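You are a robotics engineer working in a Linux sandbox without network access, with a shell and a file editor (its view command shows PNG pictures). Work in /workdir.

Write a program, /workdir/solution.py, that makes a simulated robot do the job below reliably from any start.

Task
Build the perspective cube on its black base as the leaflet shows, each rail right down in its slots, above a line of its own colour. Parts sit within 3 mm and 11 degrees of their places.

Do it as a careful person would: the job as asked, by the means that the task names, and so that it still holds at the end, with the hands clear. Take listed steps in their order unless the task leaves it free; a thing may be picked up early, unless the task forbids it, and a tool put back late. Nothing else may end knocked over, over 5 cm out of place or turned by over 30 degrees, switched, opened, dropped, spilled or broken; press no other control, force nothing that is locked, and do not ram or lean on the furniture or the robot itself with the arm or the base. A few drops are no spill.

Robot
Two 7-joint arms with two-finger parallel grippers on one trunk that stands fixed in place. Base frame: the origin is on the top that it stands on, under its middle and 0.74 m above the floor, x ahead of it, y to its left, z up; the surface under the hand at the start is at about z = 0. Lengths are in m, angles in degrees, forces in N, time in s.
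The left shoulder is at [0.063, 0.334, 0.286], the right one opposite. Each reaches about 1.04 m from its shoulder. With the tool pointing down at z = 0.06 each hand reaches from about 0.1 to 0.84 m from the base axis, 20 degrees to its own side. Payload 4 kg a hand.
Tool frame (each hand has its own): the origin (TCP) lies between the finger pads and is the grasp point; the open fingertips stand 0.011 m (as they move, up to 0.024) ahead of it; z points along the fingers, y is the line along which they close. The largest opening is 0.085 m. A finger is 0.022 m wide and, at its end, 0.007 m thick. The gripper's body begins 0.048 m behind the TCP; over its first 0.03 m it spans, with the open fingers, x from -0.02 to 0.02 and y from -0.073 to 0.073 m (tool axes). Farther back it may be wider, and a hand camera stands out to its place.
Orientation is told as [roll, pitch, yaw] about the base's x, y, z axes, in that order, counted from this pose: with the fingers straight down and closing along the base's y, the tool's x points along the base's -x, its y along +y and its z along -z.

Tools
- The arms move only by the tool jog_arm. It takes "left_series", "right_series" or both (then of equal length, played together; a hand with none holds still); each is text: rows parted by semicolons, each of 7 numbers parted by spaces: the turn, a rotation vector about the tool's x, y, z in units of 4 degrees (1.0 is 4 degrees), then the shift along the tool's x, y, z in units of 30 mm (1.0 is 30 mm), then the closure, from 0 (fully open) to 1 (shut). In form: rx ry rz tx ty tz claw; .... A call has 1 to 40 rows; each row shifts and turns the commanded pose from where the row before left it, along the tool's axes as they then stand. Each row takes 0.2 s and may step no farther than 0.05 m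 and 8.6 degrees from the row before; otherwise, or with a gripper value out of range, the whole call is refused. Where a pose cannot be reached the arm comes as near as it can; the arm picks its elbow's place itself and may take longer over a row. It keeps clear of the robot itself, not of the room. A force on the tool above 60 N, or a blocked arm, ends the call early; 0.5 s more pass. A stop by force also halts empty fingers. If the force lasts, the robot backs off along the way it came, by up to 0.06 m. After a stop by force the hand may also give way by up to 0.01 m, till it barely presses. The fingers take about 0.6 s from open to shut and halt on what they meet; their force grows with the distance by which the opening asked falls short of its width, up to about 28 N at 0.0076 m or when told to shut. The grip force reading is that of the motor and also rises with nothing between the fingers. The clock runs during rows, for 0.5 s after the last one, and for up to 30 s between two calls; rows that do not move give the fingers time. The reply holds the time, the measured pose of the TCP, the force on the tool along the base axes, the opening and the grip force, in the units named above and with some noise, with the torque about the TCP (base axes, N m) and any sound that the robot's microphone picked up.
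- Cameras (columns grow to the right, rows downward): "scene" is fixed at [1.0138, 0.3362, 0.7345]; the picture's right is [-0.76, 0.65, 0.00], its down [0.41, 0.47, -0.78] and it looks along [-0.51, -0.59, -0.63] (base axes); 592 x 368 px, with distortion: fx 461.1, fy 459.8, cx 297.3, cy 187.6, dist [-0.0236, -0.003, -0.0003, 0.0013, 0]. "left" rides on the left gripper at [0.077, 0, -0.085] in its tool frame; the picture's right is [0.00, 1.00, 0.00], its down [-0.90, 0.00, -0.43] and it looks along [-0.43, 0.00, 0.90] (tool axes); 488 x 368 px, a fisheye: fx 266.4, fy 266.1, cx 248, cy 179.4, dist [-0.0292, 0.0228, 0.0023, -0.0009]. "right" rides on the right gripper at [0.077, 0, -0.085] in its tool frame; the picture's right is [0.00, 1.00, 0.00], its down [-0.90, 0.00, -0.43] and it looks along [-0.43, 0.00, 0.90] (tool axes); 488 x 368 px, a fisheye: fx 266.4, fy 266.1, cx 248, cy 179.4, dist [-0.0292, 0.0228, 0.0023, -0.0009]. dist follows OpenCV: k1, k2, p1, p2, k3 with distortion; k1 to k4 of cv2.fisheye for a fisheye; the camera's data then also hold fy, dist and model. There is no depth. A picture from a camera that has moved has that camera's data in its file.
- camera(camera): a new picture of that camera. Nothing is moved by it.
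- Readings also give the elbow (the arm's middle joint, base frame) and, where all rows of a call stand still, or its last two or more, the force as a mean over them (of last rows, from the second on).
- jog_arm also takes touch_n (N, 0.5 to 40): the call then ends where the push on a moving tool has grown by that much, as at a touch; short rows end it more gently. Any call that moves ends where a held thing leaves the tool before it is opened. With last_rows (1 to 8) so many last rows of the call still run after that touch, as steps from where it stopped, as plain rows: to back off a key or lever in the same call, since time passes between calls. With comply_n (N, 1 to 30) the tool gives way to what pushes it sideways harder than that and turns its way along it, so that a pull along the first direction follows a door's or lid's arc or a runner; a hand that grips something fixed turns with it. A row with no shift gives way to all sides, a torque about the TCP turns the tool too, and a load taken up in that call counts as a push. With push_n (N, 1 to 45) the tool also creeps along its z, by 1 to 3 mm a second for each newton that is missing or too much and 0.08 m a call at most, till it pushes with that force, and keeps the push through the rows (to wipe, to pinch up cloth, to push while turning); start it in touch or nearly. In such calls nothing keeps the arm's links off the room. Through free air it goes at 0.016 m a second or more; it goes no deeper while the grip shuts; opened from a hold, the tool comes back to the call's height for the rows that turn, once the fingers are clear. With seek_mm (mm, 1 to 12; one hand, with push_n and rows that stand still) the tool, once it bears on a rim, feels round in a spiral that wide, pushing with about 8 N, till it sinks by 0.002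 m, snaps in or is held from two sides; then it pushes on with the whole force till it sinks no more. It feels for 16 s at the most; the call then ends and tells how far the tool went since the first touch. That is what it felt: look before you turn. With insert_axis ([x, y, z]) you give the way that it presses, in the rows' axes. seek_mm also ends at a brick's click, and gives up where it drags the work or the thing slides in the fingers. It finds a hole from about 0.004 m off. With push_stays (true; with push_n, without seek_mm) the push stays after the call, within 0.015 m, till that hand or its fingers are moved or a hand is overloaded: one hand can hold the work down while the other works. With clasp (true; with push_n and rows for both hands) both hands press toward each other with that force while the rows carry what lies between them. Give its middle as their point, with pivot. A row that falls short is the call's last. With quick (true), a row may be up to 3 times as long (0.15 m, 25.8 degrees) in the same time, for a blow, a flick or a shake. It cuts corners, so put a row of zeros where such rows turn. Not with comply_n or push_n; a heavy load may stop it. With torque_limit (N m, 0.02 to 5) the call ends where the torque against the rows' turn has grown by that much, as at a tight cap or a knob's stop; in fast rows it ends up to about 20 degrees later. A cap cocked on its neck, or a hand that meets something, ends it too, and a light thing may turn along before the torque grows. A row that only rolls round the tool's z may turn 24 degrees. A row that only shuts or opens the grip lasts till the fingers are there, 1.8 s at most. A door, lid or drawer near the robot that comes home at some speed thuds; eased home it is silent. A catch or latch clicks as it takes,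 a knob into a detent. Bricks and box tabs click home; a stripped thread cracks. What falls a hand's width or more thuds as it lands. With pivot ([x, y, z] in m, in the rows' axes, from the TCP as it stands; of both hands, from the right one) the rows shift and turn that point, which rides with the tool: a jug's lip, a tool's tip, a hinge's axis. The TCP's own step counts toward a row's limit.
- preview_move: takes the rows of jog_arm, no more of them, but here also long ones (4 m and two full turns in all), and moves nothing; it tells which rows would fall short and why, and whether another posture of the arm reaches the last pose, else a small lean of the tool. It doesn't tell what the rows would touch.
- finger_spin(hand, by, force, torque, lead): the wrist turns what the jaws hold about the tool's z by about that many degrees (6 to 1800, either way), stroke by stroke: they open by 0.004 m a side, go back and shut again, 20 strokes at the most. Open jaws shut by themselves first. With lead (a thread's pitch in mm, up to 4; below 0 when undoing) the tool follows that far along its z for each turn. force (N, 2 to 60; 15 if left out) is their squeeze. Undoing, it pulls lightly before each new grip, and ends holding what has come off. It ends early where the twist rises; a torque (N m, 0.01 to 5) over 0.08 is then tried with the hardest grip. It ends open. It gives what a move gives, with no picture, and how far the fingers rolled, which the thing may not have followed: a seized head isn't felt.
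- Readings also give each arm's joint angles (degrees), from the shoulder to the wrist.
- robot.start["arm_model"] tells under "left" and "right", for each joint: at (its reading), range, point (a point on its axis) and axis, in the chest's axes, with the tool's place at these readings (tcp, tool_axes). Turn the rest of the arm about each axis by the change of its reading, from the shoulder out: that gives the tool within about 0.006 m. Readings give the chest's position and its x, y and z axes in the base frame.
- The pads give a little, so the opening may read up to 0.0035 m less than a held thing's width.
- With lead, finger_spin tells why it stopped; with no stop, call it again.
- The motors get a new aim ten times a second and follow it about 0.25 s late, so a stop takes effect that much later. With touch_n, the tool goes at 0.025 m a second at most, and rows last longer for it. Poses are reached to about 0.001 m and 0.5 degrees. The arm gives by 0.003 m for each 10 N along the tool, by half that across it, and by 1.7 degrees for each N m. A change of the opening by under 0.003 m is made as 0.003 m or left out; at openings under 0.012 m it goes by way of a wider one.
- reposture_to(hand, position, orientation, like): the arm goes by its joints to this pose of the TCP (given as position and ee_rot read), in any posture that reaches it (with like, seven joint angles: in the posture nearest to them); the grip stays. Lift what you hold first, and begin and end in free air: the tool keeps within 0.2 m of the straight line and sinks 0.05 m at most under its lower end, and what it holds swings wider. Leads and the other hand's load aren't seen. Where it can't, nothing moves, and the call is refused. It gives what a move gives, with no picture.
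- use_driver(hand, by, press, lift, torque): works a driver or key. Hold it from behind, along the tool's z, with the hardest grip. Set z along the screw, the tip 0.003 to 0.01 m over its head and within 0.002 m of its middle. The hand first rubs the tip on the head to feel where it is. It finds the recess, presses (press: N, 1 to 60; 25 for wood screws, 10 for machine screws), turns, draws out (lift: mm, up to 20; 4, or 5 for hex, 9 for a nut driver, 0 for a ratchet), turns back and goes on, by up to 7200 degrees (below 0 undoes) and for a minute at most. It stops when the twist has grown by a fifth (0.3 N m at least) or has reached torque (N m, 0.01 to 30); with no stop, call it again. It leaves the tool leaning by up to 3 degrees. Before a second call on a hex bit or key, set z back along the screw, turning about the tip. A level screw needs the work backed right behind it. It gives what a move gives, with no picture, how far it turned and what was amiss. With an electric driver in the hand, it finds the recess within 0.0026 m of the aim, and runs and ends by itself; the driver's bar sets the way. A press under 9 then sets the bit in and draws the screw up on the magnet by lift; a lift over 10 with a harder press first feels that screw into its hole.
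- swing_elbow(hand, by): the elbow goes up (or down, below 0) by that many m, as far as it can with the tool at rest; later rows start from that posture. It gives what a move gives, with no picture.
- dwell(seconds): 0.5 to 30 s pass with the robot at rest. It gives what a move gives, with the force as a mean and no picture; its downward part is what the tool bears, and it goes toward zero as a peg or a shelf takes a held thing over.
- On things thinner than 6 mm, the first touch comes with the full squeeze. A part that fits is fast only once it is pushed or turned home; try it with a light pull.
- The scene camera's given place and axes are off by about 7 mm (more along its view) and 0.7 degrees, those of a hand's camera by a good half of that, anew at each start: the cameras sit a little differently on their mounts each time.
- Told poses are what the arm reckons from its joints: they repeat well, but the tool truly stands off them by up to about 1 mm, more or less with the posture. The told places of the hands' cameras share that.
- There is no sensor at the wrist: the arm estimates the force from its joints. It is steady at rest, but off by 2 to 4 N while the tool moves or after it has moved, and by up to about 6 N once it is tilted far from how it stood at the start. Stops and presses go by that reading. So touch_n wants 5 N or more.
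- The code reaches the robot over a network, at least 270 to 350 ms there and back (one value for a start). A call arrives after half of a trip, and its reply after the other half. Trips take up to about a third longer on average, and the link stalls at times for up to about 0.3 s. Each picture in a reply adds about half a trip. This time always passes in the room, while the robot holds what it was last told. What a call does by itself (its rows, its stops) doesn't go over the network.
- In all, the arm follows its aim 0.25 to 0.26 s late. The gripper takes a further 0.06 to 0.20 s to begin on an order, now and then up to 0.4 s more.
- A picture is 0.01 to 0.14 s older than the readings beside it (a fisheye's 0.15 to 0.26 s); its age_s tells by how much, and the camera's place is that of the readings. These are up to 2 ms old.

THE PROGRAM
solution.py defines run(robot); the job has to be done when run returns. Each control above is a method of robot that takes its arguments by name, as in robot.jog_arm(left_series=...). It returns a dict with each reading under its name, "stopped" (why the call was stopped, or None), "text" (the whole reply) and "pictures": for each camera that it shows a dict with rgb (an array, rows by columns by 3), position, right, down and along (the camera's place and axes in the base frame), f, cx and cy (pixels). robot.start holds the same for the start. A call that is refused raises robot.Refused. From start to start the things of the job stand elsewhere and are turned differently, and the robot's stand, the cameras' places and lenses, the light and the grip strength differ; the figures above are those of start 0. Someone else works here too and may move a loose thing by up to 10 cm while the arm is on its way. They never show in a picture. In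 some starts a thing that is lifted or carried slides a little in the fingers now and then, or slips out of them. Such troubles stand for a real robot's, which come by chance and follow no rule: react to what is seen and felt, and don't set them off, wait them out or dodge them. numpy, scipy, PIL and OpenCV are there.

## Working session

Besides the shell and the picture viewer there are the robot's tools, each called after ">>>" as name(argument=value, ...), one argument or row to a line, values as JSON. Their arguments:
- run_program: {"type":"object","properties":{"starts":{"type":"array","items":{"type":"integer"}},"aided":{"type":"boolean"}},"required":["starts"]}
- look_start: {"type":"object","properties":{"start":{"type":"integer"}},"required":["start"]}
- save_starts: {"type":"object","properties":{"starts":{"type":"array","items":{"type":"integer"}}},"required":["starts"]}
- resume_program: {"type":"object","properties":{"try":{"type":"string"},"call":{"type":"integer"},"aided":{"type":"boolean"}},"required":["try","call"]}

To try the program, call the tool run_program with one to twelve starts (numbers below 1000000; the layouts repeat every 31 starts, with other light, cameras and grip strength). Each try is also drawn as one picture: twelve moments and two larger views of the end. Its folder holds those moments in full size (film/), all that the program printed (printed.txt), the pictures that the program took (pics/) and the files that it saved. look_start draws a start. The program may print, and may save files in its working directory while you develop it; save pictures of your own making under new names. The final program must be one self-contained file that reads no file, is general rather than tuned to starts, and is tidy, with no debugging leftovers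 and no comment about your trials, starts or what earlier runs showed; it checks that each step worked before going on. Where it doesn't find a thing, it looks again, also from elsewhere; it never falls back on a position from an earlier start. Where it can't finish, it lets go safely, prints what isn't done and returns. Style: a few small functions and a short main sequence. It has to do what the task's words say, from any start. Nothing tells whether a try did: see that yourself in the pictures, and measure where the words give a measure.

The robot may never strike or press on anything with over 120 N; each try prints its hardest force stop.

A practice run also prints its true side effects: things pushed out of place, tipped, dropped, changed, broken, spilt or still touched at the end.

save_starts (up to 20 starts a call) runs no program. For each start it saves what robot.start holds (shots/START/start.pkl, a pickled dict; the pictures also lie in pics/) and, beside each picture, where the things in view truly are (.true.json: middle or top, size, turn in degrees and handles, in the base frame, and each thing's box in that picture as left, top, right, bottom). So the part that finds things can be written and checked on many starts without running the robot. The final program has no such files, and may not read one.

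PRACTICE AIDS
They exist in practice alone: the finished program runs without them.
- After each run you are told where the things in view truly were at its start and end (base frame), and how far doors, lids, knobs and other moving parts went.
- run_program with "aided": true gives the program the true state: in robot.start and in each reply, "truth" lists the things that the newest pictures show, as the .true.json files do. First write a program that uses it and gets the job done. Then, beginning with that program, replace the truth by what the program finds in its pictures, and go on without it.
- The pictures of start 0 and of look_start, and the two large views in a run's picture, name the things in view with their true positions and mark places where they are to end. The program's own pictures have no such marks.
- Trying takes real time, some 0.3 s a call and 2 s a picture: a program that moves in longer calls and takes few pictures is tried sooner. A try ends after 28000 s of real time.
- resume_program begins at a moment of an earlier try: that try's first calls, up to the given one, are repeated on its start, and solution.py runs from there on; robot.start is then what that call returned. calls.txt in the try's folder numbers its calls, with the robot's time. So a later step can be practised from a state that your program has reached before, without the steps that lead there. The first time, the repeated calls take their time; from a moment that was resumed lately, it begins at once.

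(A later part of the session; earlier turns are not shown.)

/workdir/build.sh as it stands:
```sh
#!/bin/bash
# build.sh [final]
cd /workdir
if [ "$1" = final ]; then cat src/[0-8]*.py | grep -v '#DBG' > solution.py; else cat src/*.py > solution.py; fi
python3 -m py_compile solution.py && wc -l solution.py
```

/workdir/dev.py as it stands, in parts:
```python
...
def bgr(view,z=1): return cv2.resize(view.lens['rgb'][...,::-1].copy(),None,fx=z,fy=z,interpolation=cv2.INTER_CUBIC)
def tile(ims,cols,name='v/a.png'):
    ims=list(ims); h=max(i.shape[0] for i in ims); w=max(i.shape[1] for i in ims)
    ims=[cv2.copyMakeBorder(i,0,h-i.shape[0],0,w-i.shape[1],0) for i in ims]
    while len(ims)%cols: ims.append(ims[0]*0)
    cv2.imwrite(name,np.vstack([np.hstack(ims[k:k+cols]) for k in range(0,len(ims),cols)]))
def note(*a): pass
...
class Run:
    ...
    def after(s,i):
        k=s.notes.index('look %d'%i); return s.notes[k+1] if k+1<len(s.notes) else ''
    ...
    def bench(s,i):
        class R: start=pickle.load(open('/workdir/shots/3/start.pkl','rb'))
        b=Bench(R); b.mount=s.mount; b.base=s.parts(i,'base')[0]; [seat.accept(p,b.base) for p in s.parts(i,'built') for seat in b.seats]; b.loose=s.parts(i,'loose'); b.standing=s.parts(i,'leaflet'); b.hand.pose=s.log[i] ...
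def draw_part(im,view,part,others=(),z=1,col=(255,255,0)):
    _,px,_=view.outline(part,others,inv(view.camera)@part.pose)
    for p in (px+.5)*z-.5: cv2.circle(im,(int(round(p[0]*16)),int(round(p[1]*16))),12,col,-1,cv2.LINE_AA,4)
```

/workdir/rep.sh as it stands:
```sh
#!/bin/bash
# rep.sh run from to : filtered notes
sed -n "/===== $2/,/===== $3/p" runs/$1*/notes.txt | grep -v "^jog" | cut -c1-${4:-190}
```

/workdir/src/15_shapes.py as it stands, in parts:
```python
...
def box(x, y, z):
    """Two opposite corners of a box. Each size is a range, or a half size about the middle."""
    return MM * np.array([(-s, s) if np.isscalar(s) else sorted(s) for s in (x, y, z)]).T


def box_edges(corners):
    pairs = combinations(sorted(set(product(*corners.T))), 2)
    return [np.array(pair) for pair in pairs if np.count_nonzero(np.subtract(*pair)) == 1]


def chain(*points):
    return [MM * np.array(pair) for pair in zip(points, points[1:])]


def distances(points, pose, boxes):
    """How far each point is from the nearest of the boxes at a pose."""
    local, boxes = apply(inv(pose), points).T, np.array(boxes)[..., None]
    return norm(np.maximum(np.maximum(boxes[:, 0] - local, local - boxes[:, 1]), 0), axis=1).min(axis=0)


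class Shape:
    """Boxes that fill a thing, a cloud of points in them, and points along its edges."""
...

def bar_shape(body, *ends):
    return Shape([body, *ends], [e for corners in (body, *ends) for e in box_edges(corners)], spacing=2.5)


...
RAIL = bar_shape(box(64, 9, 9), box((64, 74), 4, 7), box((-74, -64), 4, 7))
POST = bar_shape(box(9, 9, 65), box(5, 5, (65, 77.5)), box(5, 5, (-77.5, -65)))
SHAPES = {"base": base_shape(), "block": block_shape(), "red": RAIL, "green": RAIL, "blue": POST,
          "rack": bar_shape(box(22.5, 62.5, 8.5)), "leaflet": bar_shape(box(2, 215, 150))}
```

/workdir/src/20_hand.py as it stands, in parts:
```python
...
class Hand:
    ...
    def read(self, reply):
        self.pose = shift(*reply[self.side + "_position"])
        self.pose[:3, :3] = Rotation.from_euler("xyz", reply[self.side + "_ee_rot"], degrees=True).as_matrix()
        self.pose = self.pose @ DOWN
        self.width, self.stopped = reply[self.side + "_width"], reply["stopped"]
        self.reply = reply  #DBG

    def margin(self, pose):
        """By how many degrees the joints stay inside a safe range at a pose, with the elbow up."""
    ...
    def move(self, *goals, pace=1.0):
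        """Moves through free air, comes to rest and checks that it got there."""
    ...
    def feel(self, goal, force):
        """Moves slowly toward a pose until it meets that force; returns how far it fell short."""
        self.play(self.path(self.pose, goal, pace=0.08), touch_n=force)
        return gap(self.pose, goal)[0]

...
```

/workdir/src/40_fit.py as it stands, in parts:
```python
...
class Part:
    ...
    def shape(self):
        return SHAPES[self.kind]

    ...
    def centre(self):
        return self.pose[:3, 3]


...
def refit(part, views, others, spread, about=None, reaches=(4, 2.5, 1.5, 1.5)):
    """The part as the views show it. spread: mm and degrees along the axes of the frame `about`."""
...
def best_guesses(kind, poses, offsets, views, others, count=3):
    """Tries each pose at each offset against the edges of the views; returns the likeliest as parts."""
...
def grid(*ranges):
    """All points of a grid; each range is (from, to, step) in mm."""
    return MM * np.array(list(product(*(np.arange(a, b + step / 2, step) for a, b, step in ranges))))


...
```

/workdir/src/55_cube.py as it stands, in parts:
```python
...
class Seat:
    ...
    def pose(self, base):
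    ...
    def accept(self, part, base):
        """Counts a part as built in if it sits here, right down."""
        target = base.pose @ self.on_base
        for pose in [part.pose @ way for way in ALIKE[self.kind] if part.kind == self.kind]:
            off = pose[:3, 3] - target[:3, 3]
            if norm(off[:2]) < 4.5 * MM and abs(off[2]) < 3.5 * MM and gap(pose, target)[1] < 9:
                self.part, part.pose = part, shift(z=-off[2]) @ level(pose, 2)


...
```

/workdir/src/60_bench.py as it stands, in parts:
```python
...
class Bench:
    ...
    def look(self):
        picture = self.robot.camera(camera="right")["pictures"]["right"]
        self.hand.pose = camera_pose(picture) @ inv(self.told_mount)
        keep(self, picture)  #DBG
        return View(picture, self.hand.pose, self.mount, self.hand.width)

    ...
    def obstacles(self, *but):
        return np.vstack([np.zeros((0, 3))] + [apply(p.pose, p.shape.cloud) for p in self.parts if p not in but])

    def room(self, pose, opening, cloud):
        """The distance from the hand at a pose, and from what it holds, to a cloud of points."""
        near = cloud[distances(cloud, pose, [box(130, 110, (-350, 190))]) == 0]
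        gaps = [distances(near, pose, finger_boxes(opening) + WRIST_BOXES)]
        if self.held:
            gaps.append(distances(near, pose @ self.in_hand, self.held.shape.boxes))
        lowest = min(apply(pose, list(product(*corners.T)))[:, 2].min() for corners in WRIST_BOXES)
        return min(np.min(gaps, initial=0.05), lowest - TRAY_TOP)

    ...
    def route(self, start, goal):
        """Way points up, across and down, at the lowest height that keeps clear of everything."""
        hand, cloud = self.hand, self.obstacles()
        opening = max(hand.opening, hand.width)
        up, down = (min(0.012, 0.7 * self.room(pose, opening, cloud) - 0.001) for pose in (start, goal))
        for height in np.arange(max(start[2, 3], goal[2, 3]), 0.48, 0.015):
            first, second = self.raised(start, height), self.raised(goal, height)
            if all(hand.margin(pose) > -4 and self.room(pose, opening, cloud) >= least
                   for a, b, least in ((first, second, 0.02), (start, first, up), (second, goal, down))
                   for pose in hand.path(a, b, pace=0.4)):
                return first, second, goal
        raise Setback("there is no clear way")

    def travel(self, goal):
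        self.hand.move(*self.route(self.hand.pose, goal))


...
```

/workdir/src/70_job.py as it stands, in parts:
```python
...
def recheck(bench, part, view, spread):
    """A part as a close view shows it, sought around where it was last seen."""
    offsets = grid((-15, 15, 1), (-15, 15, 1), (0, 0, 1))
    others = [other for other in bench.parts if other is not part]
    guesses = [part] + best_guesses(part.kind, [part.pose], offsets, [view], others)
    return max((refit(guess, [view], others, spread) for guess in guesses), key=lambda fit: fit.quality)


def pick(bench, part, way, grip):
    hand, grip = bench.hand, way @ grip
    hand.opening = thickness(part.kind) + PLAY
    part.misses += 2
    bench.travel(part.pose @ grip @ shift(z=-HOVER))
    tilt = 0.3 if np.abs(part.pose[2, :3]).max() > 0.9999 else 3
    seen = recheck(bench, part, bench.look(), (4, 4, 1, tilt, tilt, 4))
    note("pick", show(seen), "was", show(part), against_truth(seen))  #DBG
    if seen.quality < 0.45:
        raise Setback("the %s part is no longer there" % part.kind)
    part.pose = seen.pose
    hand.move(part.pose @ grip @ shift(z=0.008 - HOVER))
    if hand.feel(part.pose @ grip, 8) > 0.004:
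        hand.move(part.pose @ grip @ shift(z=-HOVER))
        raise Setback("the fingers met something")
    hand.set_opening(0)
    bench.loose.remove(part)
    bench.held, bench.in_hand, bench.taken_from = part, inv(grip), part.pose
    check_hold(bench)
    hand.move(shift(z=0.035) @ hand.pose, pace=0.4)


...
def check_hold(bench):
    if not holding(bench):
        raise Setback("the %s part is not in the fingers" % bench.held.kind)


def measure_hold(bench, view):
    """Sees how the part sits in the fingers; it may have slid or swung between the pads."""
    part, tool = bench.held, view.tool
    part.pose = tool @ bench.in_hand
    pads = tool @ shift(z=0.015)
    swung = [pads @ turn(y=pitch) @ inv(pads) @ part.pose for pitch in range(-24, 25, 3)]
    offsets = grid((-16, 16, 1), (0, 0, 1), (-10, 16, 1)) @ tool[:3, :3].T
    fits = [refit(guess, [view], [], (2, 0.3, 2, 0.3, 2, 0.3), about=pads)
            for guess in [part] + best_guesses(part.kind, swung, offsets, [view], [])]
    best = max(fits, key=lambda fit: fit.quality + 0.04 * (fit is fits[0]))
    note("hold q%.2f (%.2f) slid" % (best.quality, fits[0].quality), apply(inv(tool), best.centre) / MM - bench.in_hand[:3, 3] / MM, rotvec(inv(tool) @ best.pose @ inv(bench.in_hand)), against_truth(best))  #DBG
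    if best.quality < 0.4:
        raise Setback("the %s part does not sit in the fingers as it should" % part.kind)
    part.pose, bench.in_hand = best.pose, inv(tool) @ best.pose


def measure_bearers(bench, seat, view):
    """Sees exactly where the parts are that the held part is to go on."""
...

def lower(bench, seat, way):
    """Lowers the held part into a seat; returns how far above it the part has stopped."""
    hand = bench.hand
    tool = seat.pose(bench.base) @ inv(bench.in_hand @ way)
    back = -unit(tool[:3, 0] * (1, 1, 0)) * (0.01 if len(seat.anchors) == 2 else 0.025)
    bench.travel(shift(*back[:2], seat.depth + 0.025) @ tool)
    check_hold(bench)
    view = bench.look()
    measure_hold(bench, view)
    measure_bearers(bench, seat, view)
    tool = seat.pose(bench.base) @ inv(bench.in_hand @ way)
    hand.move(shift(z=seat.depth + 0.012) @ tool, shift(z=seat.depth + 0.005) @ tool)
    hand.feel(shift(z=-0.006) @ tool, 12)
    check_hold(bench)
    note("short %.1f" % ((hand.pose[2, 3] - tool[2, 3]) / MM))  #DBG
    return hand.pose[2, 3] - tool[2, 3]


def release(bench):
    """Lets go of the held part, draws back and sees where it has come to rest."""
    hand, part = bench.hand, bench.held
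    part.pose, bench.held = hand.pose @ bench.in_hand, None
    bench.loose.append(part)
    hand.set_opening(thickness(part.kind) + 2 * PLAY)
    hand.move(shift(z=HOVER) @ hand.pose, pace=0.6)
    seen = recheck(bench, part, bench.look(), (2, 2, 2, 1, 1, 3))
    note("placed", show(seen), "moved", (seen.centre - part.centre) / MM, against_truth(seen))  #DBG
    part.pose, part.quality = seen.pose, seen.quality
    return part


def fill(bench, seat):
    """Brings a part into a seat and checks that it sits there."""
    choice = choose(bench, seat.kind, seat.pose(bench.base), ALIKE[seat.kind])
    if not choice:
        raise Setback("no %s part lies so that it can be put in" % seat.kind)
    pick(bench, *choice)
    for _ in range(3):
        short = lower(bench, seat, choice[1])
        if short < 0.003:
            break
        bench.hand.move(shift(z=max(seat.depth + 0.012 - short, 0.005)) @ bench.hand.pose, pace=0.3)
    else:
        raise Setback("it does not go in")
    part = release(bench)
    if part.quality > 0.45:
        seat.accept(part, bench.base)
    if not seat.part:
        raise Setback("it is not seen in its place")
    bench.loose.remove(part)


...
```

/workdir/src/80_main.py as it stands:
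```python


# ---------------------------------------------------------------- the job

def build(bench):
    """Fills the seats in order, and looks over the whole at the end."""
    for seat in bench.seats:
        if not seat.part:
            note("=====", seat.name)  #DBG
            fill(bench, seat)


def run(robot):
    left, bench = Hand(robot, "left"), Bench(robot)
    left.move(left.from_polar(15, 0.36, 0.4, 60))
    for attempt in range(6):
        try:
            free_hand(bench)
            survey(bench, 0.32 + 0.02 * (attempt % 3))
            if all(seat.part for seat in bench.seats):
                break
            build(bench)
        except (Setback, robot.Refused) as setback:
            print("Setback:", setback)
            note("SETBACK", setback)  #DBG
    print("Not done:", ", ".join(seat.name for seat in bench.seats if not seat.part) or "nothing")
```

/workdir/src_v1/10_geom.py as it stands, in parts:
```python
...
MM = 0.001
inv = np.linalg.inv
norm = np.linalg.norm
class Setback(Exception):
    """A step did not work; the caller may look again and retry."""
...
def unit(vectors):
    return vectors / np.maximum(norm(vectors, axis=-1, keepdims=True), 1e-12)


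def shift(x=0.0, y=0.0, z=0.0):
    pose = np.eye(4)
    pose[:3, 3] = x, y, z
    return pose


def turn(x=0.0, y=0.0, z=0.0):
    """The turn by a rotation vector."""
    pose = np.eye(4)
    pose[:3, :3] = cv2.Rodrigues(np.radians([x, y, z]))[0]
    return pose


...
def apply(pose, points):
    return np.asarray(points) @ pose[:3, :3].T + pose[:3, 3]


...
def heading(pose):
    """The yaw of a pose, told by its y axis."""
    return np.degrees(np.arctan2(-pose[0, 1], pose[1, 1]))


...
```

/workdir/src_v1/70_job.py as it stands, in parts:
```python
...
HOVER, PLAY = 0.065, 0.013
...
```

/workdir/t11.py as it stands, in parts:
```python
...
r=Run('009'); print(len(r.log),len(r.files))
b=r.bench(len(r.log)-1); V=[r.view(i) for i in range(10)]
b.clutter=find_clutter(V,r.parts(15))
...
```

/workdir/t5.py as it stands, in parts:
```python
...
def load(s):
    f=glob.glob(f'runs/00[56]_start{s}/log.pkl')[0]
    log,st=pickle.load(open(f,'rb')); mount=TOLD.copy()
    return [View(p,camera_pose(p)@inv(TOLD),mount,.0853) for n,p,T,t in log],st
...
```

```bash
cd /workdir && cp -r src src_v2 && python3 - <<'EOF'
import re
def sub(f,a,b,n=1):
    s=open(f).read(); assert s.count(a)>=1,(f,a); open(f,'w').write(s.replace(a,b))
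sub('src/15_shapes.py','POST = bar_shape(box(9, 9, 65)','POST = bar_shape(box(8.9, 8.9, 65)')
sub('src/55_cube.py','abs(off[2]) < 3.5 * MM','-8 * MM < off[2] < 3.5 * MM')
sub('src/60_bench.py','''    def room(self, pose, opening, cloud):
        """The distance from the hand at a pose, and from what it holds, to a cloud of points."""''','''    def room(self, pose, opening, cloud, load=None):
        """The distance from the hand at a pose, and from its load, to a cloud of points."""''')
sub('src/60_bench.py','''        if self.held:
            gaps.append(distances(near, pose @ self.in_hand, self.held.shape.boxes))''','''        if load:
            gaps.append(distances(near, pose @ self.in_hand, load.shape.boxes))''')
sub('src/60_bench.py','self.room(pose, opening, cloud) - 0.001','self.room(pose, opening, cloud, self.held) - 0.001')
sub('src/60_bench.py','self.room(pose, opening, cloud) >= least','self.room(pose, opening, cloud, self.held) >= least')
sub('src/70_job.py','''    bench.held, bench.in_hand, bench.taken_from = part, inv(grip), part.pose
''','''    bench.held, bench.in_hand, bench.taken_from = part, inv(grip), part.pose
    bench.in_hand[[0, 2], 3] = apply(inv(hand.pose), part.centre)[[0, 2]]
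''')
sub('src/70_job.py','''    pads = tool @ shift(z=0.015)
    swung = [pads @ turn(y=pitch) @ inv(pads) @ part.pose for pitch in range(-24, 25, 3)]
    offsets = grid((-16, 16, 1), (0, 0, 1), (-10, 16, 1)) @ tool[:3, :3].T
    fits = [refit(guess, [view], [], (2, 0.3, 2, 0.3, 2, 0.3), about=pads)
''','''    pads = shift(*apply(tool, (0, 0, 0.015))) @ turn(z=heading(tool))
    swung = [pads @ turn(y=pitch) @ inv(pads) @ part.pose for pitch in range(-24, 25, 3)]
    sought, spread = (0, 0.25) if part.kind == "blue" else (16, 2)  # a post's outline tells little of its distance
    offsets = grid((-sought, sought, 1), (0, 0, 1), (-18, 10, 1)) @ pads[:3, :3].T
    fits = [refit(guess, [view], [], (spread, 0.3, 2, 0.3, spread, 0.3), about=pads)
''')
s=open('src/70_job.py').read()
a=s.index('def lower('); b=s.index('def release(')
s=s[:a]+'''def rail_entry(end, press):
    """A rail's poses over its seat: one end dips in and is set against its block, then the other end follows."""
    foot = shift(end * 0.064, 0, -0.009)
    return [shift(end * along * MM, 0, height * MM) @ foot @ turn(y=end * tilt) @ inv(foot)
            for along, height, tilt in ((-3, 34, 5), (-3, 24, 5), (press, 24, 5), (press, 23, 0), (0, 20, 0))]


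def way_in(bench, seat, grip, attempt):
    """The tool's poses from just above a seat down into it; later attempts aim a little differently."""
    target, cloud = seat.pose(bench.base), bench.obstacles()
    ahead = turn(z=heading(target @ grip))[:3, 0]
    if len(seat.anchors) == 2:
        end = -np.sign(ahead @ target[:3, 0])
        entries = [[target @ pose for pose in rail_entry(side, 1.2 + 0.6 * attempt)] + [target] for side in (end, -end)]
    else:
        aside = shift(*ahead * (0, 0, 0.002, -0.002)[attempt])
        entries = [[shift(z=seat.depth + 0.005) @ aside @ target, shift(z=seat.depth / 2) @ aside @ target, target]]
    rooms = [min(bench.room(pose @ grip, bench.hand.width + PLAY, cloud) for pose in entry) for entry in entries]
    if max(rooms) < 0.001 or bench.hand.margin(target @ grip) < -6:
        raise Setback("the hand has no room as it holds the %s part" % seat.kind)
    return [pose @ grip for pose in entries[np.argmax(np.minimum(rooms, 0.008))]]


def lower(bench, seat, way, attempt=0):
    """Lowers the held part into a seat; returns how far above it the part has stopped."""
    hand = bench.hand
    tool = seat.pose(bench.base) @ inv(bench.in_hand @ way)
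    back = -unit(tool[:3, 0] * (1, 1, 0)) * (0.01 if len(seat.anchors) == 2 else 0.025)
    bench.travel(shift(*back[:2], seat.depth + 0.025) @ tool)
    check_hold(bench)
    view = bench.look()
    measure_hold(bench, view)
    measure_bearers(bench, seat, view)
    first, *entry, home = way_in(bench, seat, inv(bench.in_hand @ way), attempt)
    hand.move(shift(z=0.007) @ first, first)
    if all(hand.feel(pose, 12) < 0.004 for pose in entry):
        hand.feel(shift(z=-0.006) @ home, 12)
    check_hold(bench)
    note("short %.1f" % ((hand.pose[2, 3] - home[2, 3]) / MM))  #DBG
    return hand.pose[2, 3] - home[2, 3]


'''+s[b:]
s=s.replace('''    for _ in range(3):
        short = lower(bench, seat, choice[1])''','''    for attempt in range(4):
        short = lower(bench, seat, choice[1], attempt)''')
open('src/70_job.py','w').write(s)
sub('src/80_main.py','range(6)','range(10)')
EOF
./build.sh; cat t23.py | head -40
```

```text
1015 solution.py
exec(open('dev.py').read())
runs=[Run(d) for d in ('009','010_start1','010_start7','010_start15','010_start26')]
for hp,ht in ((8.75,77.5),(8.87,77.5),(9,77.5),(8.87,77),(8.87,78.5)):
    SHAPES['blue']=bar_shape(box(hp,hp,65),box(5,5,(65,ht)),box(5,5,(-ht,-65)))
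    print(hp,ht)
    for R in runs:
        out=[]
        for i in range(16,len(R.log)):
            if R.after(i).startswith('pick blue') and R.log[i+1]['held']:
                b=R.bench(i); v=R.view(i)
                p=min([p for p in b.loose if p.kind=='blue'],key=lambda p:norm(p.centre-v.tool[:3,3])); p.pose[2,3]=.092
                s=recheck(b,p,v,(4,4,1,.3,.3,4))
                k,ih=R.log[i+1]['held']; b=R.bench(i+1); b.held=Part(k,np.eye(4)); b.in_hand=ih; v=R.view(i+1); measure_hold(b,v)
                e=np.sign(ih[2,2])*.075
                out.append([(s.centre[2]-.092)/MM,*((b.in_hand-ih)[[0,2],3]/MM),rotvec(b.in_hand@inv(ih))[1],(apply(b.in_hand,(0,0,e))-apply(ih,(0,0,e)))[0]/MM,b.held.quality])
        print('   ',R.d[-10:],np.mean(out,0),np.std(out,0))
```

```bash
cd /workdir && cat > t26.py <<'EOF'
exec(open('dev.py').read())
runs=[Run(d) for d in ('009','010_start1','010_start7','010_start15','010_start26')]
def mh(b,view,sx,sp,ih0=None):
    part,tool=b.held,view.tool
    part.pose=tool@b.in_hand
    pads = shift(*apply(tool, (0, 0, 0.015))) @ turn(z=heading(tool))
    swung = [pads @ turn(y=pitch) @ inv(pads) @ part.pose for pitch in range(-24, 25, 3)]
    offsets = grid((0, 0, 1), (0, 0, 1), (-18, 10, 1)) @ pads[:3, :3].T
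    fits = [refit(g, [view], [], (sx, 0.3, 2, 0.3, sp, 0.3), about=pads) for g in [part] + best_guesses(part.kind, swung, offsets, [view], [])]
    best = max(fits, key=lambda fit: fit.quality + 0.04 * (fit is fits[0]))
    return best,pads
for sx,sp in ((2,2),(.5,1),(.25,1),(.25,.25),(.1,1),(.1,.3)):
    print(sx,sp)
    for R in runs:
        out=[]
        for i in range(16,len(R.log)):
            if R.after(i).startswith('pick blue') and R.log[i+1]['held']:
                k,ih=R.log[i+1]['held']; b=R.bench(i+1); b.held=Part(k,np.eye(4)); v=R.view(i+1)
                row=[]
                for d in (0,2):
                    pads = shift(*apply(v.tool, (0, 0, 0.015))) @ turn(z=heading(v.tool))
                    b.in_hand=inv(v.tool)@pads@turn(y=d)@inv(pads)@v.tool@ih
                    best,pads=mh(b,v,sx,sp)
                    e=-np.sign((v.tool@ih)[2,2])*.075
                    dd=(apply(inv(pads)@best.pose,(0,0,e))-apply(inv(pads)@v.tool@ih,(0,0,e)))/MM
                    row+=[dd[0],dd[2],best.quality]
                out.append(row)
        print('   ',R.d[-10:].rjust(12),np.mean(out,0),np.std(out,0))
EOF
OMP_NUM_THREADS=1 python3 t26.py
```

```text
2 2
      009_start3 [-0.64 -1.76  0.66 -0.66 -1.86  0.66] [0.38 0.59 0.02 0.38 0.59 0.02]
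      010_start1 [-0.64 -0.08  0.62 -1.12 -0.37  0.61] [0.79 1.4  0.06 0.89 1.51 0.05]
      010_start7 [-1.16 -1.11  0.67 -1.74 -1.27  0.66] [3.44 1.13 0.06 3.36 1.03 0.05]
      10_start15 [ 0.41  0.14  0.6  -0.32  0.03  0.6 ] [0.77 1.62 0.08 0.36 2.23 0.06]
      10_start26 [-0.4  -0.47  0.66 -1.16 -0.78  0.66] [0.56 0.1  0.03 1.23 0.45 0.03]
0.5 1
      009_start3 [-0.81 -0.98  0.63 -0.94 -1.1   0.64] [0.42 0.49 0.01 0.42 0.51 0.01]
      010_start1 [-0.56 -0.38  0.6  -0.55 -0.44  0.59] [0.6  0.35 0.07 0.64 0.23 0.07]
      010_start7 [-0.55  0.09  0.57 -1.13 -0.09  0.56] [1.75 0.59 0.07 1.82 0.79 0.07]
      10_start15 [ 0.33  0.46  0.58 -0.95  0.07  0.58] [0.56 0.96 0.07 2.14 0.53 0.07]
      10_start26 [-0.49 -0.04  0.66 -1.33 -0.41  0.65] [0.49 0.37 0.02 1.22 0.4  0.02]
0.25 1
      009_start3 [-0.9  -0.7   0.62 -1.05 -0.74  0.62] [0.42 0.49 0.01 0.43 0.46 0.01]
      010_start1 [-0.56 -0.38  0.6  -0.57 -0.38  0.59] [0.55 0.2  0.06 0.61 0.23 0.06]
      010_start7 [-0.65  0.4   0.55 -0.64  0.42  0.55] [1.58 0.49 0.07 1.68 0.49 0.07]
      10_start15 [ 0.29  0.62  0.57 -0.98  0.26  0.57] [0.51 0.82 0.07 2.09 0.5  0.06]
      10_start26 [-0.54  0.12  0.65 -1.4  -0.16  0.64] [0.45 0.54 0.02 1.25 0.49 0.01]
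0.25 0.25
      009_start3 [-0.53 -0.61  0.6  -3.7  -1.41  0.56] [0.22 0.49 0.02 0.09 0.44 0.02]
      010_start1 [-1.61 -0.66  0.6  -3.46 -1.28  0.56] [2.49 0.8  0.05 0.6  0.11 0.04]
      010_start7 [-1.37 -0.79  0.55 -2.1  -0.03  0.5 ] [2.8  1.97 0.06 2.32 1.06 0.05]
      10_start15 [ 0.22  0.58  0.57 -2.1   0.    0.56] [0.41 0.83 0.06 2.53 1.01 0.05]
      10_start26 [-0.41  0.21  0.64 -3.68 -0.86  0.61] [0.35 0.52 0.03 0.18 0.51 0.02]
0.1 1
      009_start3 [-0.92 -0.62  0.61 -1.06 -0.61  0.61] [0.43 0.51 0.02 0.43 0.49 0.02]
      010_start1 [-0.57 -0.35  0.59 -0.58 -0.34  0.59] [0.54 0.24 0.05 0.6  0.25 0.06]
      010_start7 [-1.71 -0.71  0.55 -0.67  0.52  0.54] [3.26 2.26 0.06 1.65 0.56 0.07]
      10_start15 [ 0.27  0.68  0.57 -1.    0.32  0.57] [0.48 0.79 0.06 2.08 0.5  0.06]
      10_start26 [-0.56  0.19  0.64 -1.43 -0.06  0.63] [0.44 0.63 0.02 1.26 0.55 0.01]
0.1 0.3
      009_start3 [-0.65 -0.59  0.6  -3.82 -1.26  0.55] [0.29 0.5  0.02 0.07 0.45 0.03]
      010_start1 [-0.43 -0.3   0.59 -3.49 -1.13  0.55] [0.4  0.21 0.06 0.59 0.23 0.03]
      010_start7 [-1.42 -0.66  0.54 -2.17  0.11  0.49] [2.73 2.14 0.06 2.1  0.97 0.04]
      10_start15 [ 0.21  0.67  0.56 -2.18  0.01  0.57] [0.38 0.79 0.06 2.42 1.   0.05]
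      10_start26 [-0.46  0.21  0.64 -3.72 -0.73  0.6 ] [0.36 0.61 0.02 0.16 0.61 0.03]
```

```bash
cd /workdir && ./rep.sh 010_start7 "post 1" "post 4" 150 | grep -v "^found\|^again" | head -70
```

```text
===== post 1
chose blue [ 195.5 -586.5   92.4] yaw -0.1 tilt 0.0 q0.70 cost 2.0 pitch -0 yaw -90 tips [-0. -0. 29.]
look 42
pick blue [ 195.6 -586.6   91.2] yaw -0.3 tilt 0.2 q0.77 was blue [ 195.5 -586.5   92.4] yaw -0.1 tilt 0.0 q0.70 
look 43
hold q0.57 (0.57) slid [-1.1  -0.16  1.93] [-0.11  0.77  0.02] 
bearer block [ 205.1 -401.    46.9] yaw 0.2 tilt 0.0 q0.70 moved [ 0.07 -0.15  0.05] TRUTH err [ 0.1  1.  -0.1] yaw 0.2 tilt 0
short -2.3
look 44
placed blue [ 204.7 -402.1  129.9] yaw 177.6 tilt 0.5 q0.69 moved [-0.64  0.02 -0.  ] 
===== post 2
chose blue [ 195.3 -126.4   92.4] yaw 2.9 tilt 0.0 q0.68 cost 1.0 pitch -0 yaw -90 tips [-0.  0. 29.]
look 45
pick blue [ 178.7 -114.    92.3] yaw -0.6 tilt 0.1 q0.10 was blue [ 195.3 -126.4   92.4] yaw 2.9 tilt 0.0 q0.68 
SETBACK the blue part is no longer there
look 46
look 47
look 48
look 49
look 50
look 51
look 52
look 53
look 54
look 55
===== post 2
chose blue [195.1 -46.5  91.5] yaw 88.8 tilt 0.0 q0.65 cost 1.2 pitch -0 yaw -90 tips [-0.  0. 29.]
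look 56
pick blue [195.  -47.1  90.5] yaw 89.7 tilt 0.1 q0.79 was blue [195.1 -46.5  91.5] yaw 88.8 tilt 0.0 q0.65 
look 57
hold q0.70 (0.70) slid [-1.75 -0.15  2.3 ] [-0.09  0.64  0.01] 
bearer block [ 375.2 -401.8   47.1] yaw 90.0 tilt 0.0 q0.72 moved [-0.36  0.05  0.02] TRUTH err [0.2 0.2 0.1] yaw 0.0 tilt 0
short 10.9
look 58
hold q0.72 (0.72) slid [-0.17 -0.05  0.6 ] [0.04 0.29 0.04] 
bearer block [ 375.3 -401.7   47.2] yaw 89.7 tilt 0.0 q0.68 moved [0.12 0.11 0.05] TRUTH err [0.3 0.3 0.2] yaw -0.3 tilt 0
short 10.2
look 59
hold q0.71 (0.71) slid [-0.04 -0.03  0.19] [0.04 0.17 0.05] 
bearer block [ 375.4 -402.    47.2] yaw 89.8 tilt 0.0 q0.68 moved [ 0.06 -0.28  0.03] TRUTH err [0.4 0.  0.2] yaw -0.2 tilt 0
short 10.0
SETBACK it does not go in
look 60
hold q0.70 (0.70) slid [ 0.17  0.02 -0.05] [-0.03  0.06  0.04] 
bearer base [ 290.7 -316.1   27.1] yaw 0.0 tilt 0.0 q0.00 moved [0. 0. 0.] 
short -2.3
look 61
placed blue [193.9 -47.5  88.5] yaw 90.0 tilt 0.1 q0.79 moved [-0.37  0.07  0.28] 
look 62
look 63
look 64
look 65
look 66
look 67
look 68
look 69
look 70
look 71
===== post 2
chose blue [ 195.6 -506.3   93.4] yaw -4.8 tilt 0.0 q0.73 cost 1.3 pitch -0 yaw -90 tips [-0.  0. 29.]
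look 72
pick blue [ 195.6 -506.7   92.3] yaw -0.6 tilt 0.2 q0.78 was blue [ 195.6 -506.3   93.4] yaw -4.8 tilt 0.0 q0.73 
look 73
hold q0.70 (0.70) slid [-3.31  0.02  3.11] [-0.28  0.64  0.04] 
bearer block [ 375.3 -401.7   47.2] yaw 90.1 tilt 0.0 q0.70 moved [-0.53  0.09  0.04] TRUTH err [0.3 0.3 0.2] yaw 0.1 tilt 0
short -3.0
look 74
placed blue [ 375.6 -402.7  128.5] yaw 89.7 tilt 0.3 q0.82 moved [-0.55 -0.21 -0.6 ] 
SETBACK it is not seen in its place
look 75
```

```bash
cd /workdir && cat > t27.py <<'EOF'
exec(open('dev.py').read())
R=Run('010_start7'); ims=[]
for i in (43,57,59,73):
    k,ih=R.log[i]['held']; v=R.view(i); b=R.bench(i); p=Part(k,v.tool@ih)
    z=5; im=bgr(v,z); 
    draw_part(im,v,p,[],z,(0,255,255))
    for q in b.built: draw_part(im,v,q,b.built+[p],z,(255,255,0))
    ims.append(im[60*z:330*z,205*z:290*z])
tile(ims,4)
EOF
OMP_NUM_THREADS=1 python3 t27.py
```

```text
(no output)
```

View /workdir/v/a.png

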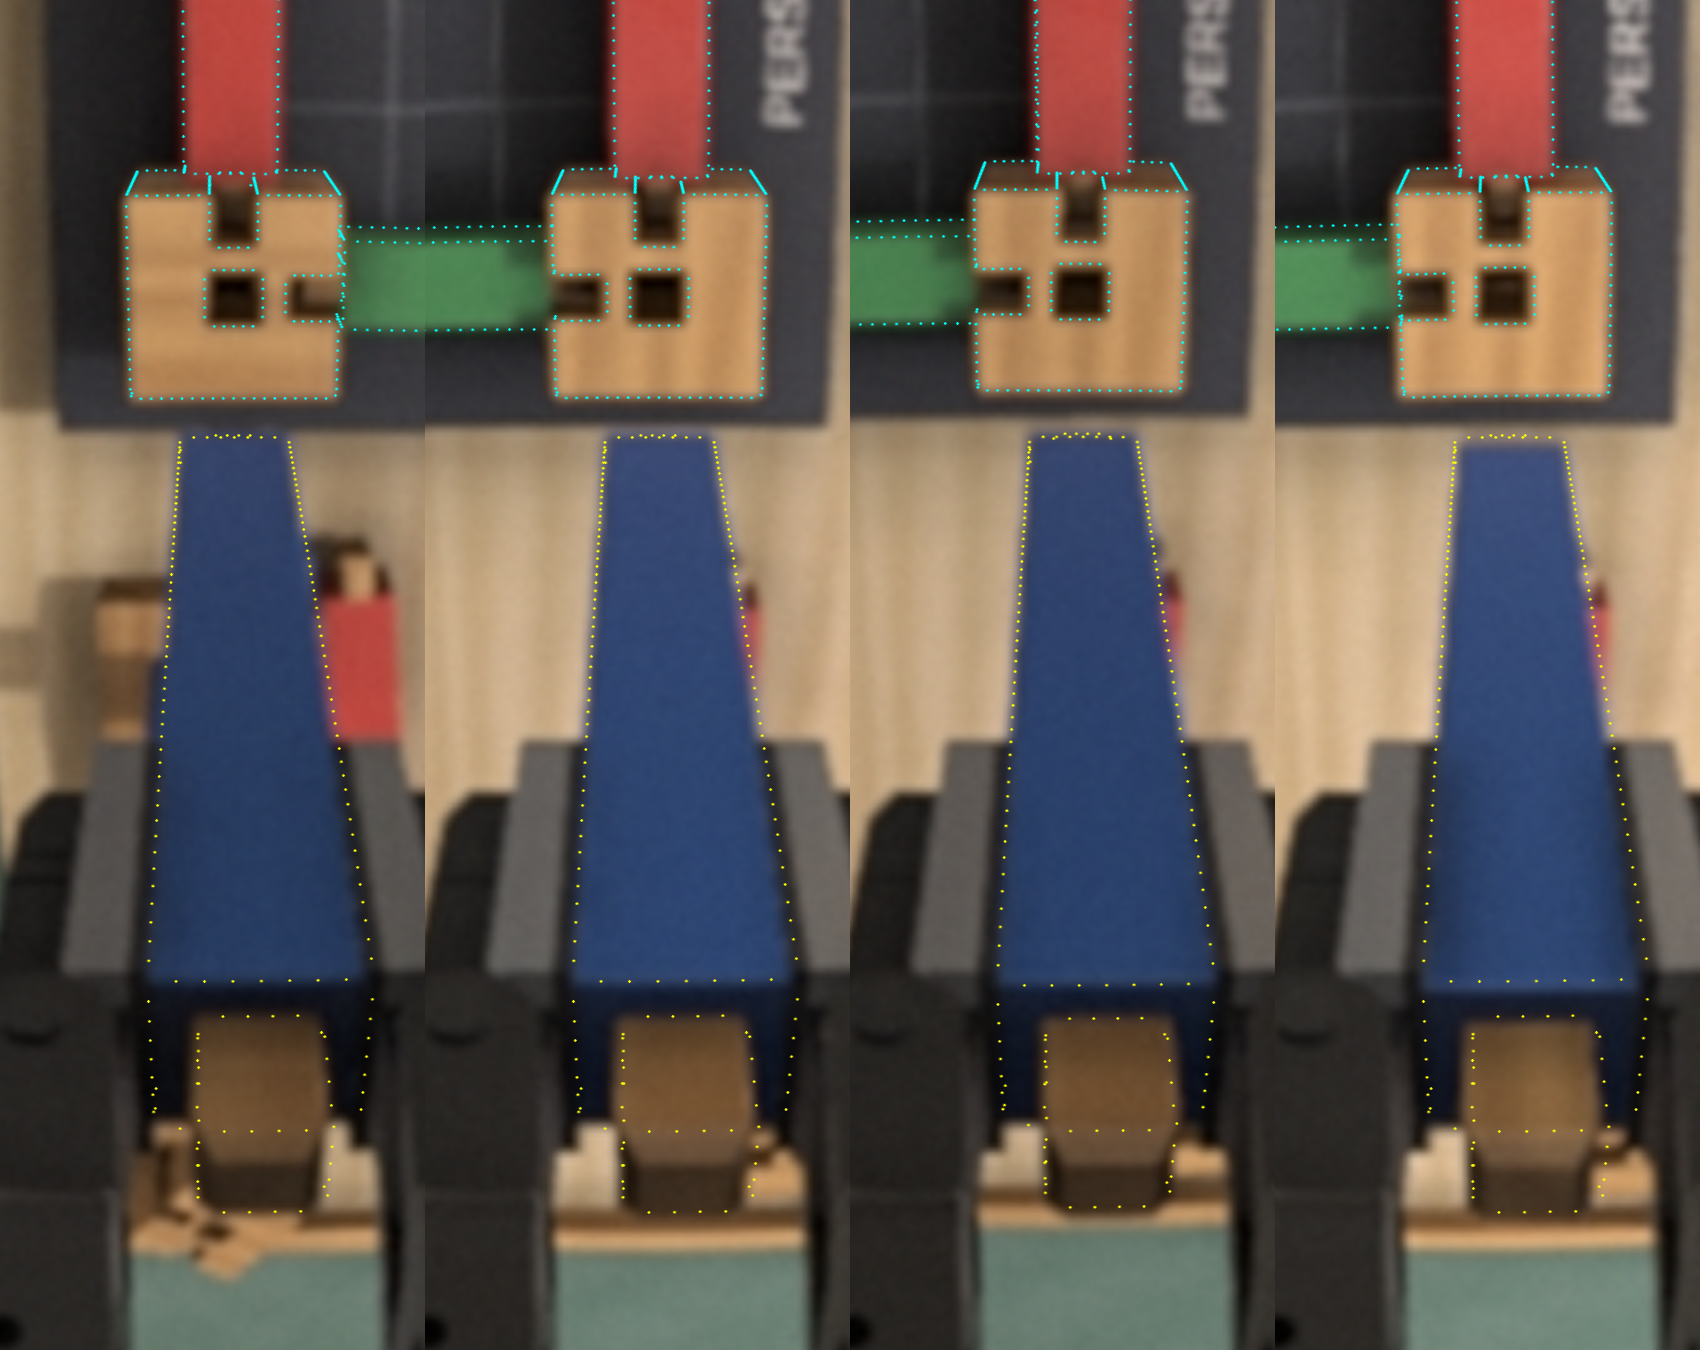

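```bash
cd /workdir && cat > t28.py <<'EOF'
exec(open('dev.py').read())
runs=[Run(d) for d in ('009','010_start1','010_start7','010_start15','010_start26')]
def post_shape(h=8.9,end=65,tenon=5,taper=75,tip=3.7,top=79):
    edges=box_edges(box(h,h,end))
    for s in (1,-1):
        edges+=box_edges(box(tenon,tenon,(s*end,s*end)))+box_edges(box(tip,tip,(s*top,s*top)))
        edges+=[e for x,y in product((1,-1),repeat=2) for e in chain((x*tenon,y*tenon,s*end),(x*tenon,y*tenon,s*taper),(x*tip,y*tip,s*top))]
    return Shape([box(h,h,end),box(tip,tip,top),box(tenon,tenon,taper)],edges,spacing=2.5)
data=[]
for R in runs:
    for i in range(16,len(R.log)):
        if R.after(i).startswith('pick blue') and R.log[i+1]['held']:
            b=R.bench(i); v=R.view(i)
            p=min([p for p in b.loose if p.kind=='blue'],key=lambda p:norm(p.centre-v.tool[:3,3]))
            p=recheck(b,p,v,(4,4,1,.3,.3,4)); 
            k,ih=R.log[i+1]['held']; v2=R.view(i+1); q=refit(Part(k,v2.tool@ih),[v2],[],(2,2,2,1,1,1))
            data.append((R.d[-10:],v,p,[o for o in b.parts if norm(o.centre-p.centre)>.01 and o.kind!='rack'],v2,q,ih))
def score(P,verbose=False):
    SHAPES['blue']=post_shape(**P); out=[]
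    for name,v,p,oth,v2,q,ih in data:
        a=refit(p,[v],oth,(2,2,2,1,1,2),reaches=(2,1.5,1.5)); c=refit(q,[v2],[],(2,1,2,1,1,1),reaches=(2,1.5,1.5))
        e=-np.sign((v2.tool@ih)[2,2])*.075; pads=turn(z=heading(v2.tool))
        out.append((a.quality,c.quality,a.centre[2]/MM-92,*((apply(inv(pads)@c.pose,(0,0,e))-apply(inv(pads)@v2.tool@ih,(0,0,e)))/MM)[[0,2]]))
        if verbose: print(name,np.array(out[-1]))
    return np.mean(out,0),np.std(out,0)
P=dict(h=8.9,end=65,tenon=5,taper=75,tip=3.7,top=78.5)
best=score(P); print(best)
for rnd in range(2):
  for k,d in (('top',.5),('tip',.25),('tenon',.15),('taper',1),('h',.07)):
    for s in (1,-1):
        while True:
            Q=dict(P); Q[k]=round(Q[k]+s*d,2); r=score(Q)
            if r[0][:2].sum()>best[0][:2].sum(): P,best=Q,r; print(P,*best,flush=True)
            else: break
score(P,True)
EOF
OMP_NUM_THREADS=1 timeout 550 python3 t28.py
```

```text
(array([ 0.79,  0.64, -0.44, -0.59, -0.51]), array([0.02, 0.05, 0.87, 1.36, 2.27]))
{'h': 8.9, 'end': 65, 'tenon': 5, 'taper': 75, 'tip': 3.7, 'top': 79.0} [ 0.79  0.65 -0.58 -0.61 -0.64] [0.02 0.05 0.86 1.34 2.27]
{'h': 8.9, 'end': 65, 'tenon': 5, 'taper': 75, 'tip': 3.7, 'top': 79.5} [ 0.79  0.65 -0.7  -0.52 -0.85] [0.02 0.06 0.85 1.39 2.37]
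{'h': 8.9, 'end': 65, 'tenon': 5, 'taper': 75, 'tip': 3.45, 'top': 79.5} [ 0.79  0.65 -0.66 -0.55 -0.81] [0.02 0.06 0.85 1.34 2.39]
{'h': 8.9, 'end': 65, 'tenon': 5.15, 'taper': 75, 'tip': 3.45, 'top': 79.5} [ 0.81  0.67 -0.79 -0.54 -0.9 ] [0.02 0.07 0.86 1.34 2.32]
{'h': 8.9, 'end': 65, 'tenon': 5.3, 'taper': 75, 'tip': 3.45, 'top': 79.5} [ 0.8   0.69 -0.97 -0.49 -1.01] [0.02 0.08 0.85 1.35 2.3 ]
{'h': 8.9, 'end': 65, 'tenon': 5.3, 'taper': 76, 'tip': 3.45, 'top': 79.5} [ 0.8   0.69 -1.07 -0.34 -1.3 ] [0.02 0.08 0.84 1.34 2.25]
{'h': 8.97, 'end': 65, 'tenon': 5.3, 'taper': 76, 'tip': 3.45, 'top': 79.5} [ 0.81  0.7  -1.74 -0.19 -1.53] [0.02 0.07 0.85 1.34 2.31]
{'h': 9.04, 'end': 65, 'tenon': 5.3, 'taper': 76, 'tip': 3.45, 'top': 79.5} [ 0.8   0.71 -2.42 -0.03 -1.71] [0.02 0.07 0.83 1.34 2.26]
009_start3 [ 0.8   0.77 -1.83 -0.59 -3.81]
009_start3 [ 0.8   0.7  -1.95  0.18 -3.63]
009_start3 [ 0.81  0.74 -1.77  0.42 -3.06]
009_start3 [ 0.8   0.77 -2.06 -0.14 -4.76]
010_start1 [ 0.8   0.7  -2.93  0.57 -2.1 ]
010_start1 [ 0.83  0.77 -2.41  0.12 -2.06]
010_start1 [ 0.84  0.61 -2.73 -0.94  2.18]
010_start1 [ 0.82  0.59 -2.44 -1.41 -0.83]
010_start7 [ 0.79  0.69 -2.67  0.09 -2.57]
010_start7 [ 0.83  0.78 -2.99  0.81 -2.36]
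010_start7 [ 0.81  0.78 -1.08  2.35 -3.25]
010_start7 [ 0.76  0.67 -4.7  -4.42  4.5 ]
10_start15 [ 0.81  0.58 -3.09 -0.27  2.5 ]
10_start15 [ 0.76  0.61 -2.45  0.3  -1.55]
10_start15 [ 0.82  0.74 -2.55  1.78 -2.4 ]
10_start26 [ 0.81  0.78 -2.02  0.43 -2.35]
10_start26 [ 0.8   0.69 -1.28  0.41 -2.27]
10_start26 [ 0.81  0.71 -1.46 -0.77 -2.37]
10_start26 [ 0.79  0.79 -3.6   0.46 -2.29]
```

```bash
cd /workdir && python3 - <<'EOF'
def sub(f,a,b,n=1):
    s=open(f).read(); assert s.count(a)>=1,(f,a); open(f,'w').write(s.replace(a,b))
sub('src/15_shapes.py','''def bar_shape(body, *ends):
    return Shape([body, *ends], [e for corners in (body, *ends) for e in box_edges(corners)], spacing=2.5)
''','''def plain_shape(*boxes):
    return Shape(boxes, [e for corners in boxes for e in box_edges(corners)], spacing=2.5)


def post_shape(h=8.85, end=65, tenon=5.2, taper=76, tip=3.5, top=79):
    """A bar along z with a tapered tenon at each end."""
    edges = box_edges(box(h, h, end))
    for s in (1, -1):
        edges += box_edges(box(tenon, tenon, (s * end, s * end))) + box_edges(box(tip, tip, (s * top, s * top)))
        for x, y in product((1, -1), repeat=2):
            edges += chain(*((x * w, y * w, s * z) for w, z in ((tenon, end), (tenon, taper), (tip, top))))
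    return Shape([box(h, h, end), box(tenon, tenon, taper), box(tip, tip, top)], edges, spacing=2.5)
''')
sub('src/15_shapes.py','POST = bar_shape(box(8.9, 8.9, 65), box(5, 5, (65, 77.5)), box(5, 5, (-77.5, -65)))\n','')
sub('src/15_shapes.py','"blue": POST','"blue": post_shape()')
sub('src/15_shapes.py','bar_shape','plain_shape')
sub('src/70_job.py','(0, 0.25) if part.kind == "blue" else (16, 2)','(0, 0.4) if part.kind == "blue" else (16, 2)')
sub('src/70_job.py','(spread, 0.3, 2, 0.3, spread, 0.3)','(spread, 0.3, 2, 0.3, 1.5, 0.3)')
sub('src/70_job.py','(0, 0, 0.002, -0.002)[attempt]','(0, 0.0016, -0.0016, 0)[attempt]')
EOF
sed -i 's/for sx,sp in .*/for sx,sp in ((2,2),(.4,1.5),(.4,.7)):/' t26.py; OMP_NUM_THREADS=1 python3 t26.py; ./build.sh; cat t7.py
```

```text
2 2
      009_start3 [-0.76 -2.24  0.71 -0.79 -2.33  0.72] [0.42 0.56 0.03 0.46 0.56 0.03]
      010_start1 [-0.87 -0.11  0.64 -1.97 -0.85  0.63] [0.66 1.49 0.07 0.67 1.13 0.08]
      010_start7 [-1.42 -0.93  0.73 -2.   -0.98  0.73] [3.38 0.88 0.05 3.21 0.96 0.05]
      10_start15 [-1.    0.06  0.61 -2.16 -0.65  0.6 ] [2.12 0.97 0.08 2.04 0.82 0.08]
      10_start26 [-0.55 -0.8   0.7  -1.35 -1.02  0.71] [0.51 0.15 0.04 1.3  0.14 0.05]
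0.4 1.5
      009_start3 [-1.07 -1.13  0.66 -1.16 -1.19  0.66] [0.43 0.58 0.02 0.41 0.58 0.02]
      010_start1 [-0.73 -0.54  0.63 -1.99 -0.85  0.62] [0.54 0.24 0.06 0.87 0.34 0.06]
      010_start7 [-0.5  -0.58  0.63 -1.05 -0.7   0.63] [1.29 0.66 0.09 1.42 0.71 0.09]
      10_start15 [-1.47  0.11  0.6  -1.47  0.11  0.6 ] [2.54 0.36 0.08 2.48 0.42 0.08]
      10_start26 [-0.71 -0.27  0.68 -1.54 -0.54  0.69] [0.44 0.44 0.03 1.25 0.4  0.04]
0.4 0.7
      009_start3 [-0.97 -1.04  0.66 -2.49 -1.62  0.68] [0.41 0.56 0.02 0.9  0.49 0.01]
      010_start1 [-0.71 -0.51  0.63 -2.56 -0.99  0.62] [0.53 0.22 0.07 0.4  0.18 0.06]
      010_start7 [-0.52 -0.62  0.63 -1.03 -0.66  0.62] [1.29 0.74 0.09 1.45 0.76 0.09]
      10_start15 [ 0.1   0.38  0.59 -1.8   0.06  0.59] [0.5  0.7  0.09 2.29 0.57 0.08]
      10_start26 [-0.65 -0.24  0.69 -3.12 -0.93  0.71] [0.41 0.43 0.03 0.72 0.46 0.03]
1024 solution.py
exec(open('t5.py').read().split("if __name__")[0])
cal=pickle.load(open('cal.pkl','rb'))
NAME={'block':'corner block','red':'red rail','green':'green rail'}
for s in map(int,sys.argv[1:]):
    V,st=load(s); V[0].mount[:]=cal[s][0]; V=V[:10]
    log=pickle.load(open(glob.glob(f'runs/00[56]_start{s}/log.pkl')[0],'rb'))[0]
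    truth={tuple(t['centre']):t for l in log for t in l[3]}.values()
    known=[Part('base',cal[s][1])]
    for kind in ('blue','red','green','block'):
        t=time.time(); f=find_parts(kind,V,known,8 if kind=='block' else 4); known+=f
        out=[]
        for p in f:
            if kind=='blue': out.append('z%.1f q%.2f'%(p.centre[2]*1e3,p.quality)); continue
            tt=min((x for x in truth if x['name']==NAME[kind]),key=lambda x:norm(p.centre-x['centre']))
            e=(p.centre-tt['centre'])*1e3; yaw=np.degrees(np.arctan2(p.pose[1,0],p.pose[0,0])); m=360 if kind=='block' else 180
            dy=(yaw-tt['yaw']+m/2)%m-m/2
            out.append(('q%.2f'%p.quality)+(' FALSE%s'%np.round(p.centre,2) if norm(e)>10 else '' if norm(e)<2 and abs(dy)<3 and abs(lean(p.pose[:3,2])-tt['tilt'])<4 else ' e%s y%.0f t%.0f/%d'%(np.round(e,1),dy,lean(p.pose[:3,2]),tt['tilt'])))
        print(s,kind,len(f),'%.1fs'%(time.time()-t),' '.join(out),end='\n' if kind in('green','block') else ' || ')
```

```bash
cd /workdir && cat > t27.py <<'EOF'
exec(open('dev.py').read())
def note(*a): print(*a)
ims=[]
for name in ('010_start15','010_start1'):
  R=Run(name)
  for i in range(16,len(R.log)):
    if R.after(i).startswith('pick blue') and R.log[i+1]['held']:
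        k,ih=R.log[i+1]['held']; v=R.view(i+1); b=R.bench(i+1); p=Part(k,v.tool@ih)
        b.held=Part(k,np.eye(4)); b.in_hand=ih; measure_hold(b,v)
        z=4; im=bgr(v,z); 
        draw_part(im,v,b.held,[],z,(0,255,255))
        ims.append(im[110*z:330*z,215*z:280*z])
tile(ims,7)
EOF
OMP_NUM_THREADS=1 python3 t27.py
```

```text
hold q0.54 (0.49) slid [ 1.66  0.07 -0.39] [-0.18  2.57 -0.03] 
hold q0.56 (0.56) slid [ 0.03 -0.03  0.38] [ 0.17  0.14 -0.  ] 
hold q0.71 (0.71) slid [-0.54 -0.14 -0.23] [ 0.21 -0.2  -0.02] 
hold q0.66 (0.66) slid [-0.1  -0.32  0.55] [ 0.09  0.18 -0.  ] 
hold q0.72 (0.72) slid [ 0.02 -0.1   0.51] [-0.28  0.43 -0.  ] 
hold q0.55 (0.55) slid [ 0.22 -0.13  0.21] [-0.05  0.29  0.02] 
hold q0.60 (0.60) slid [ 0.52 -0.25  0.88] [ 0.01  0.83 -0.  ] 
```

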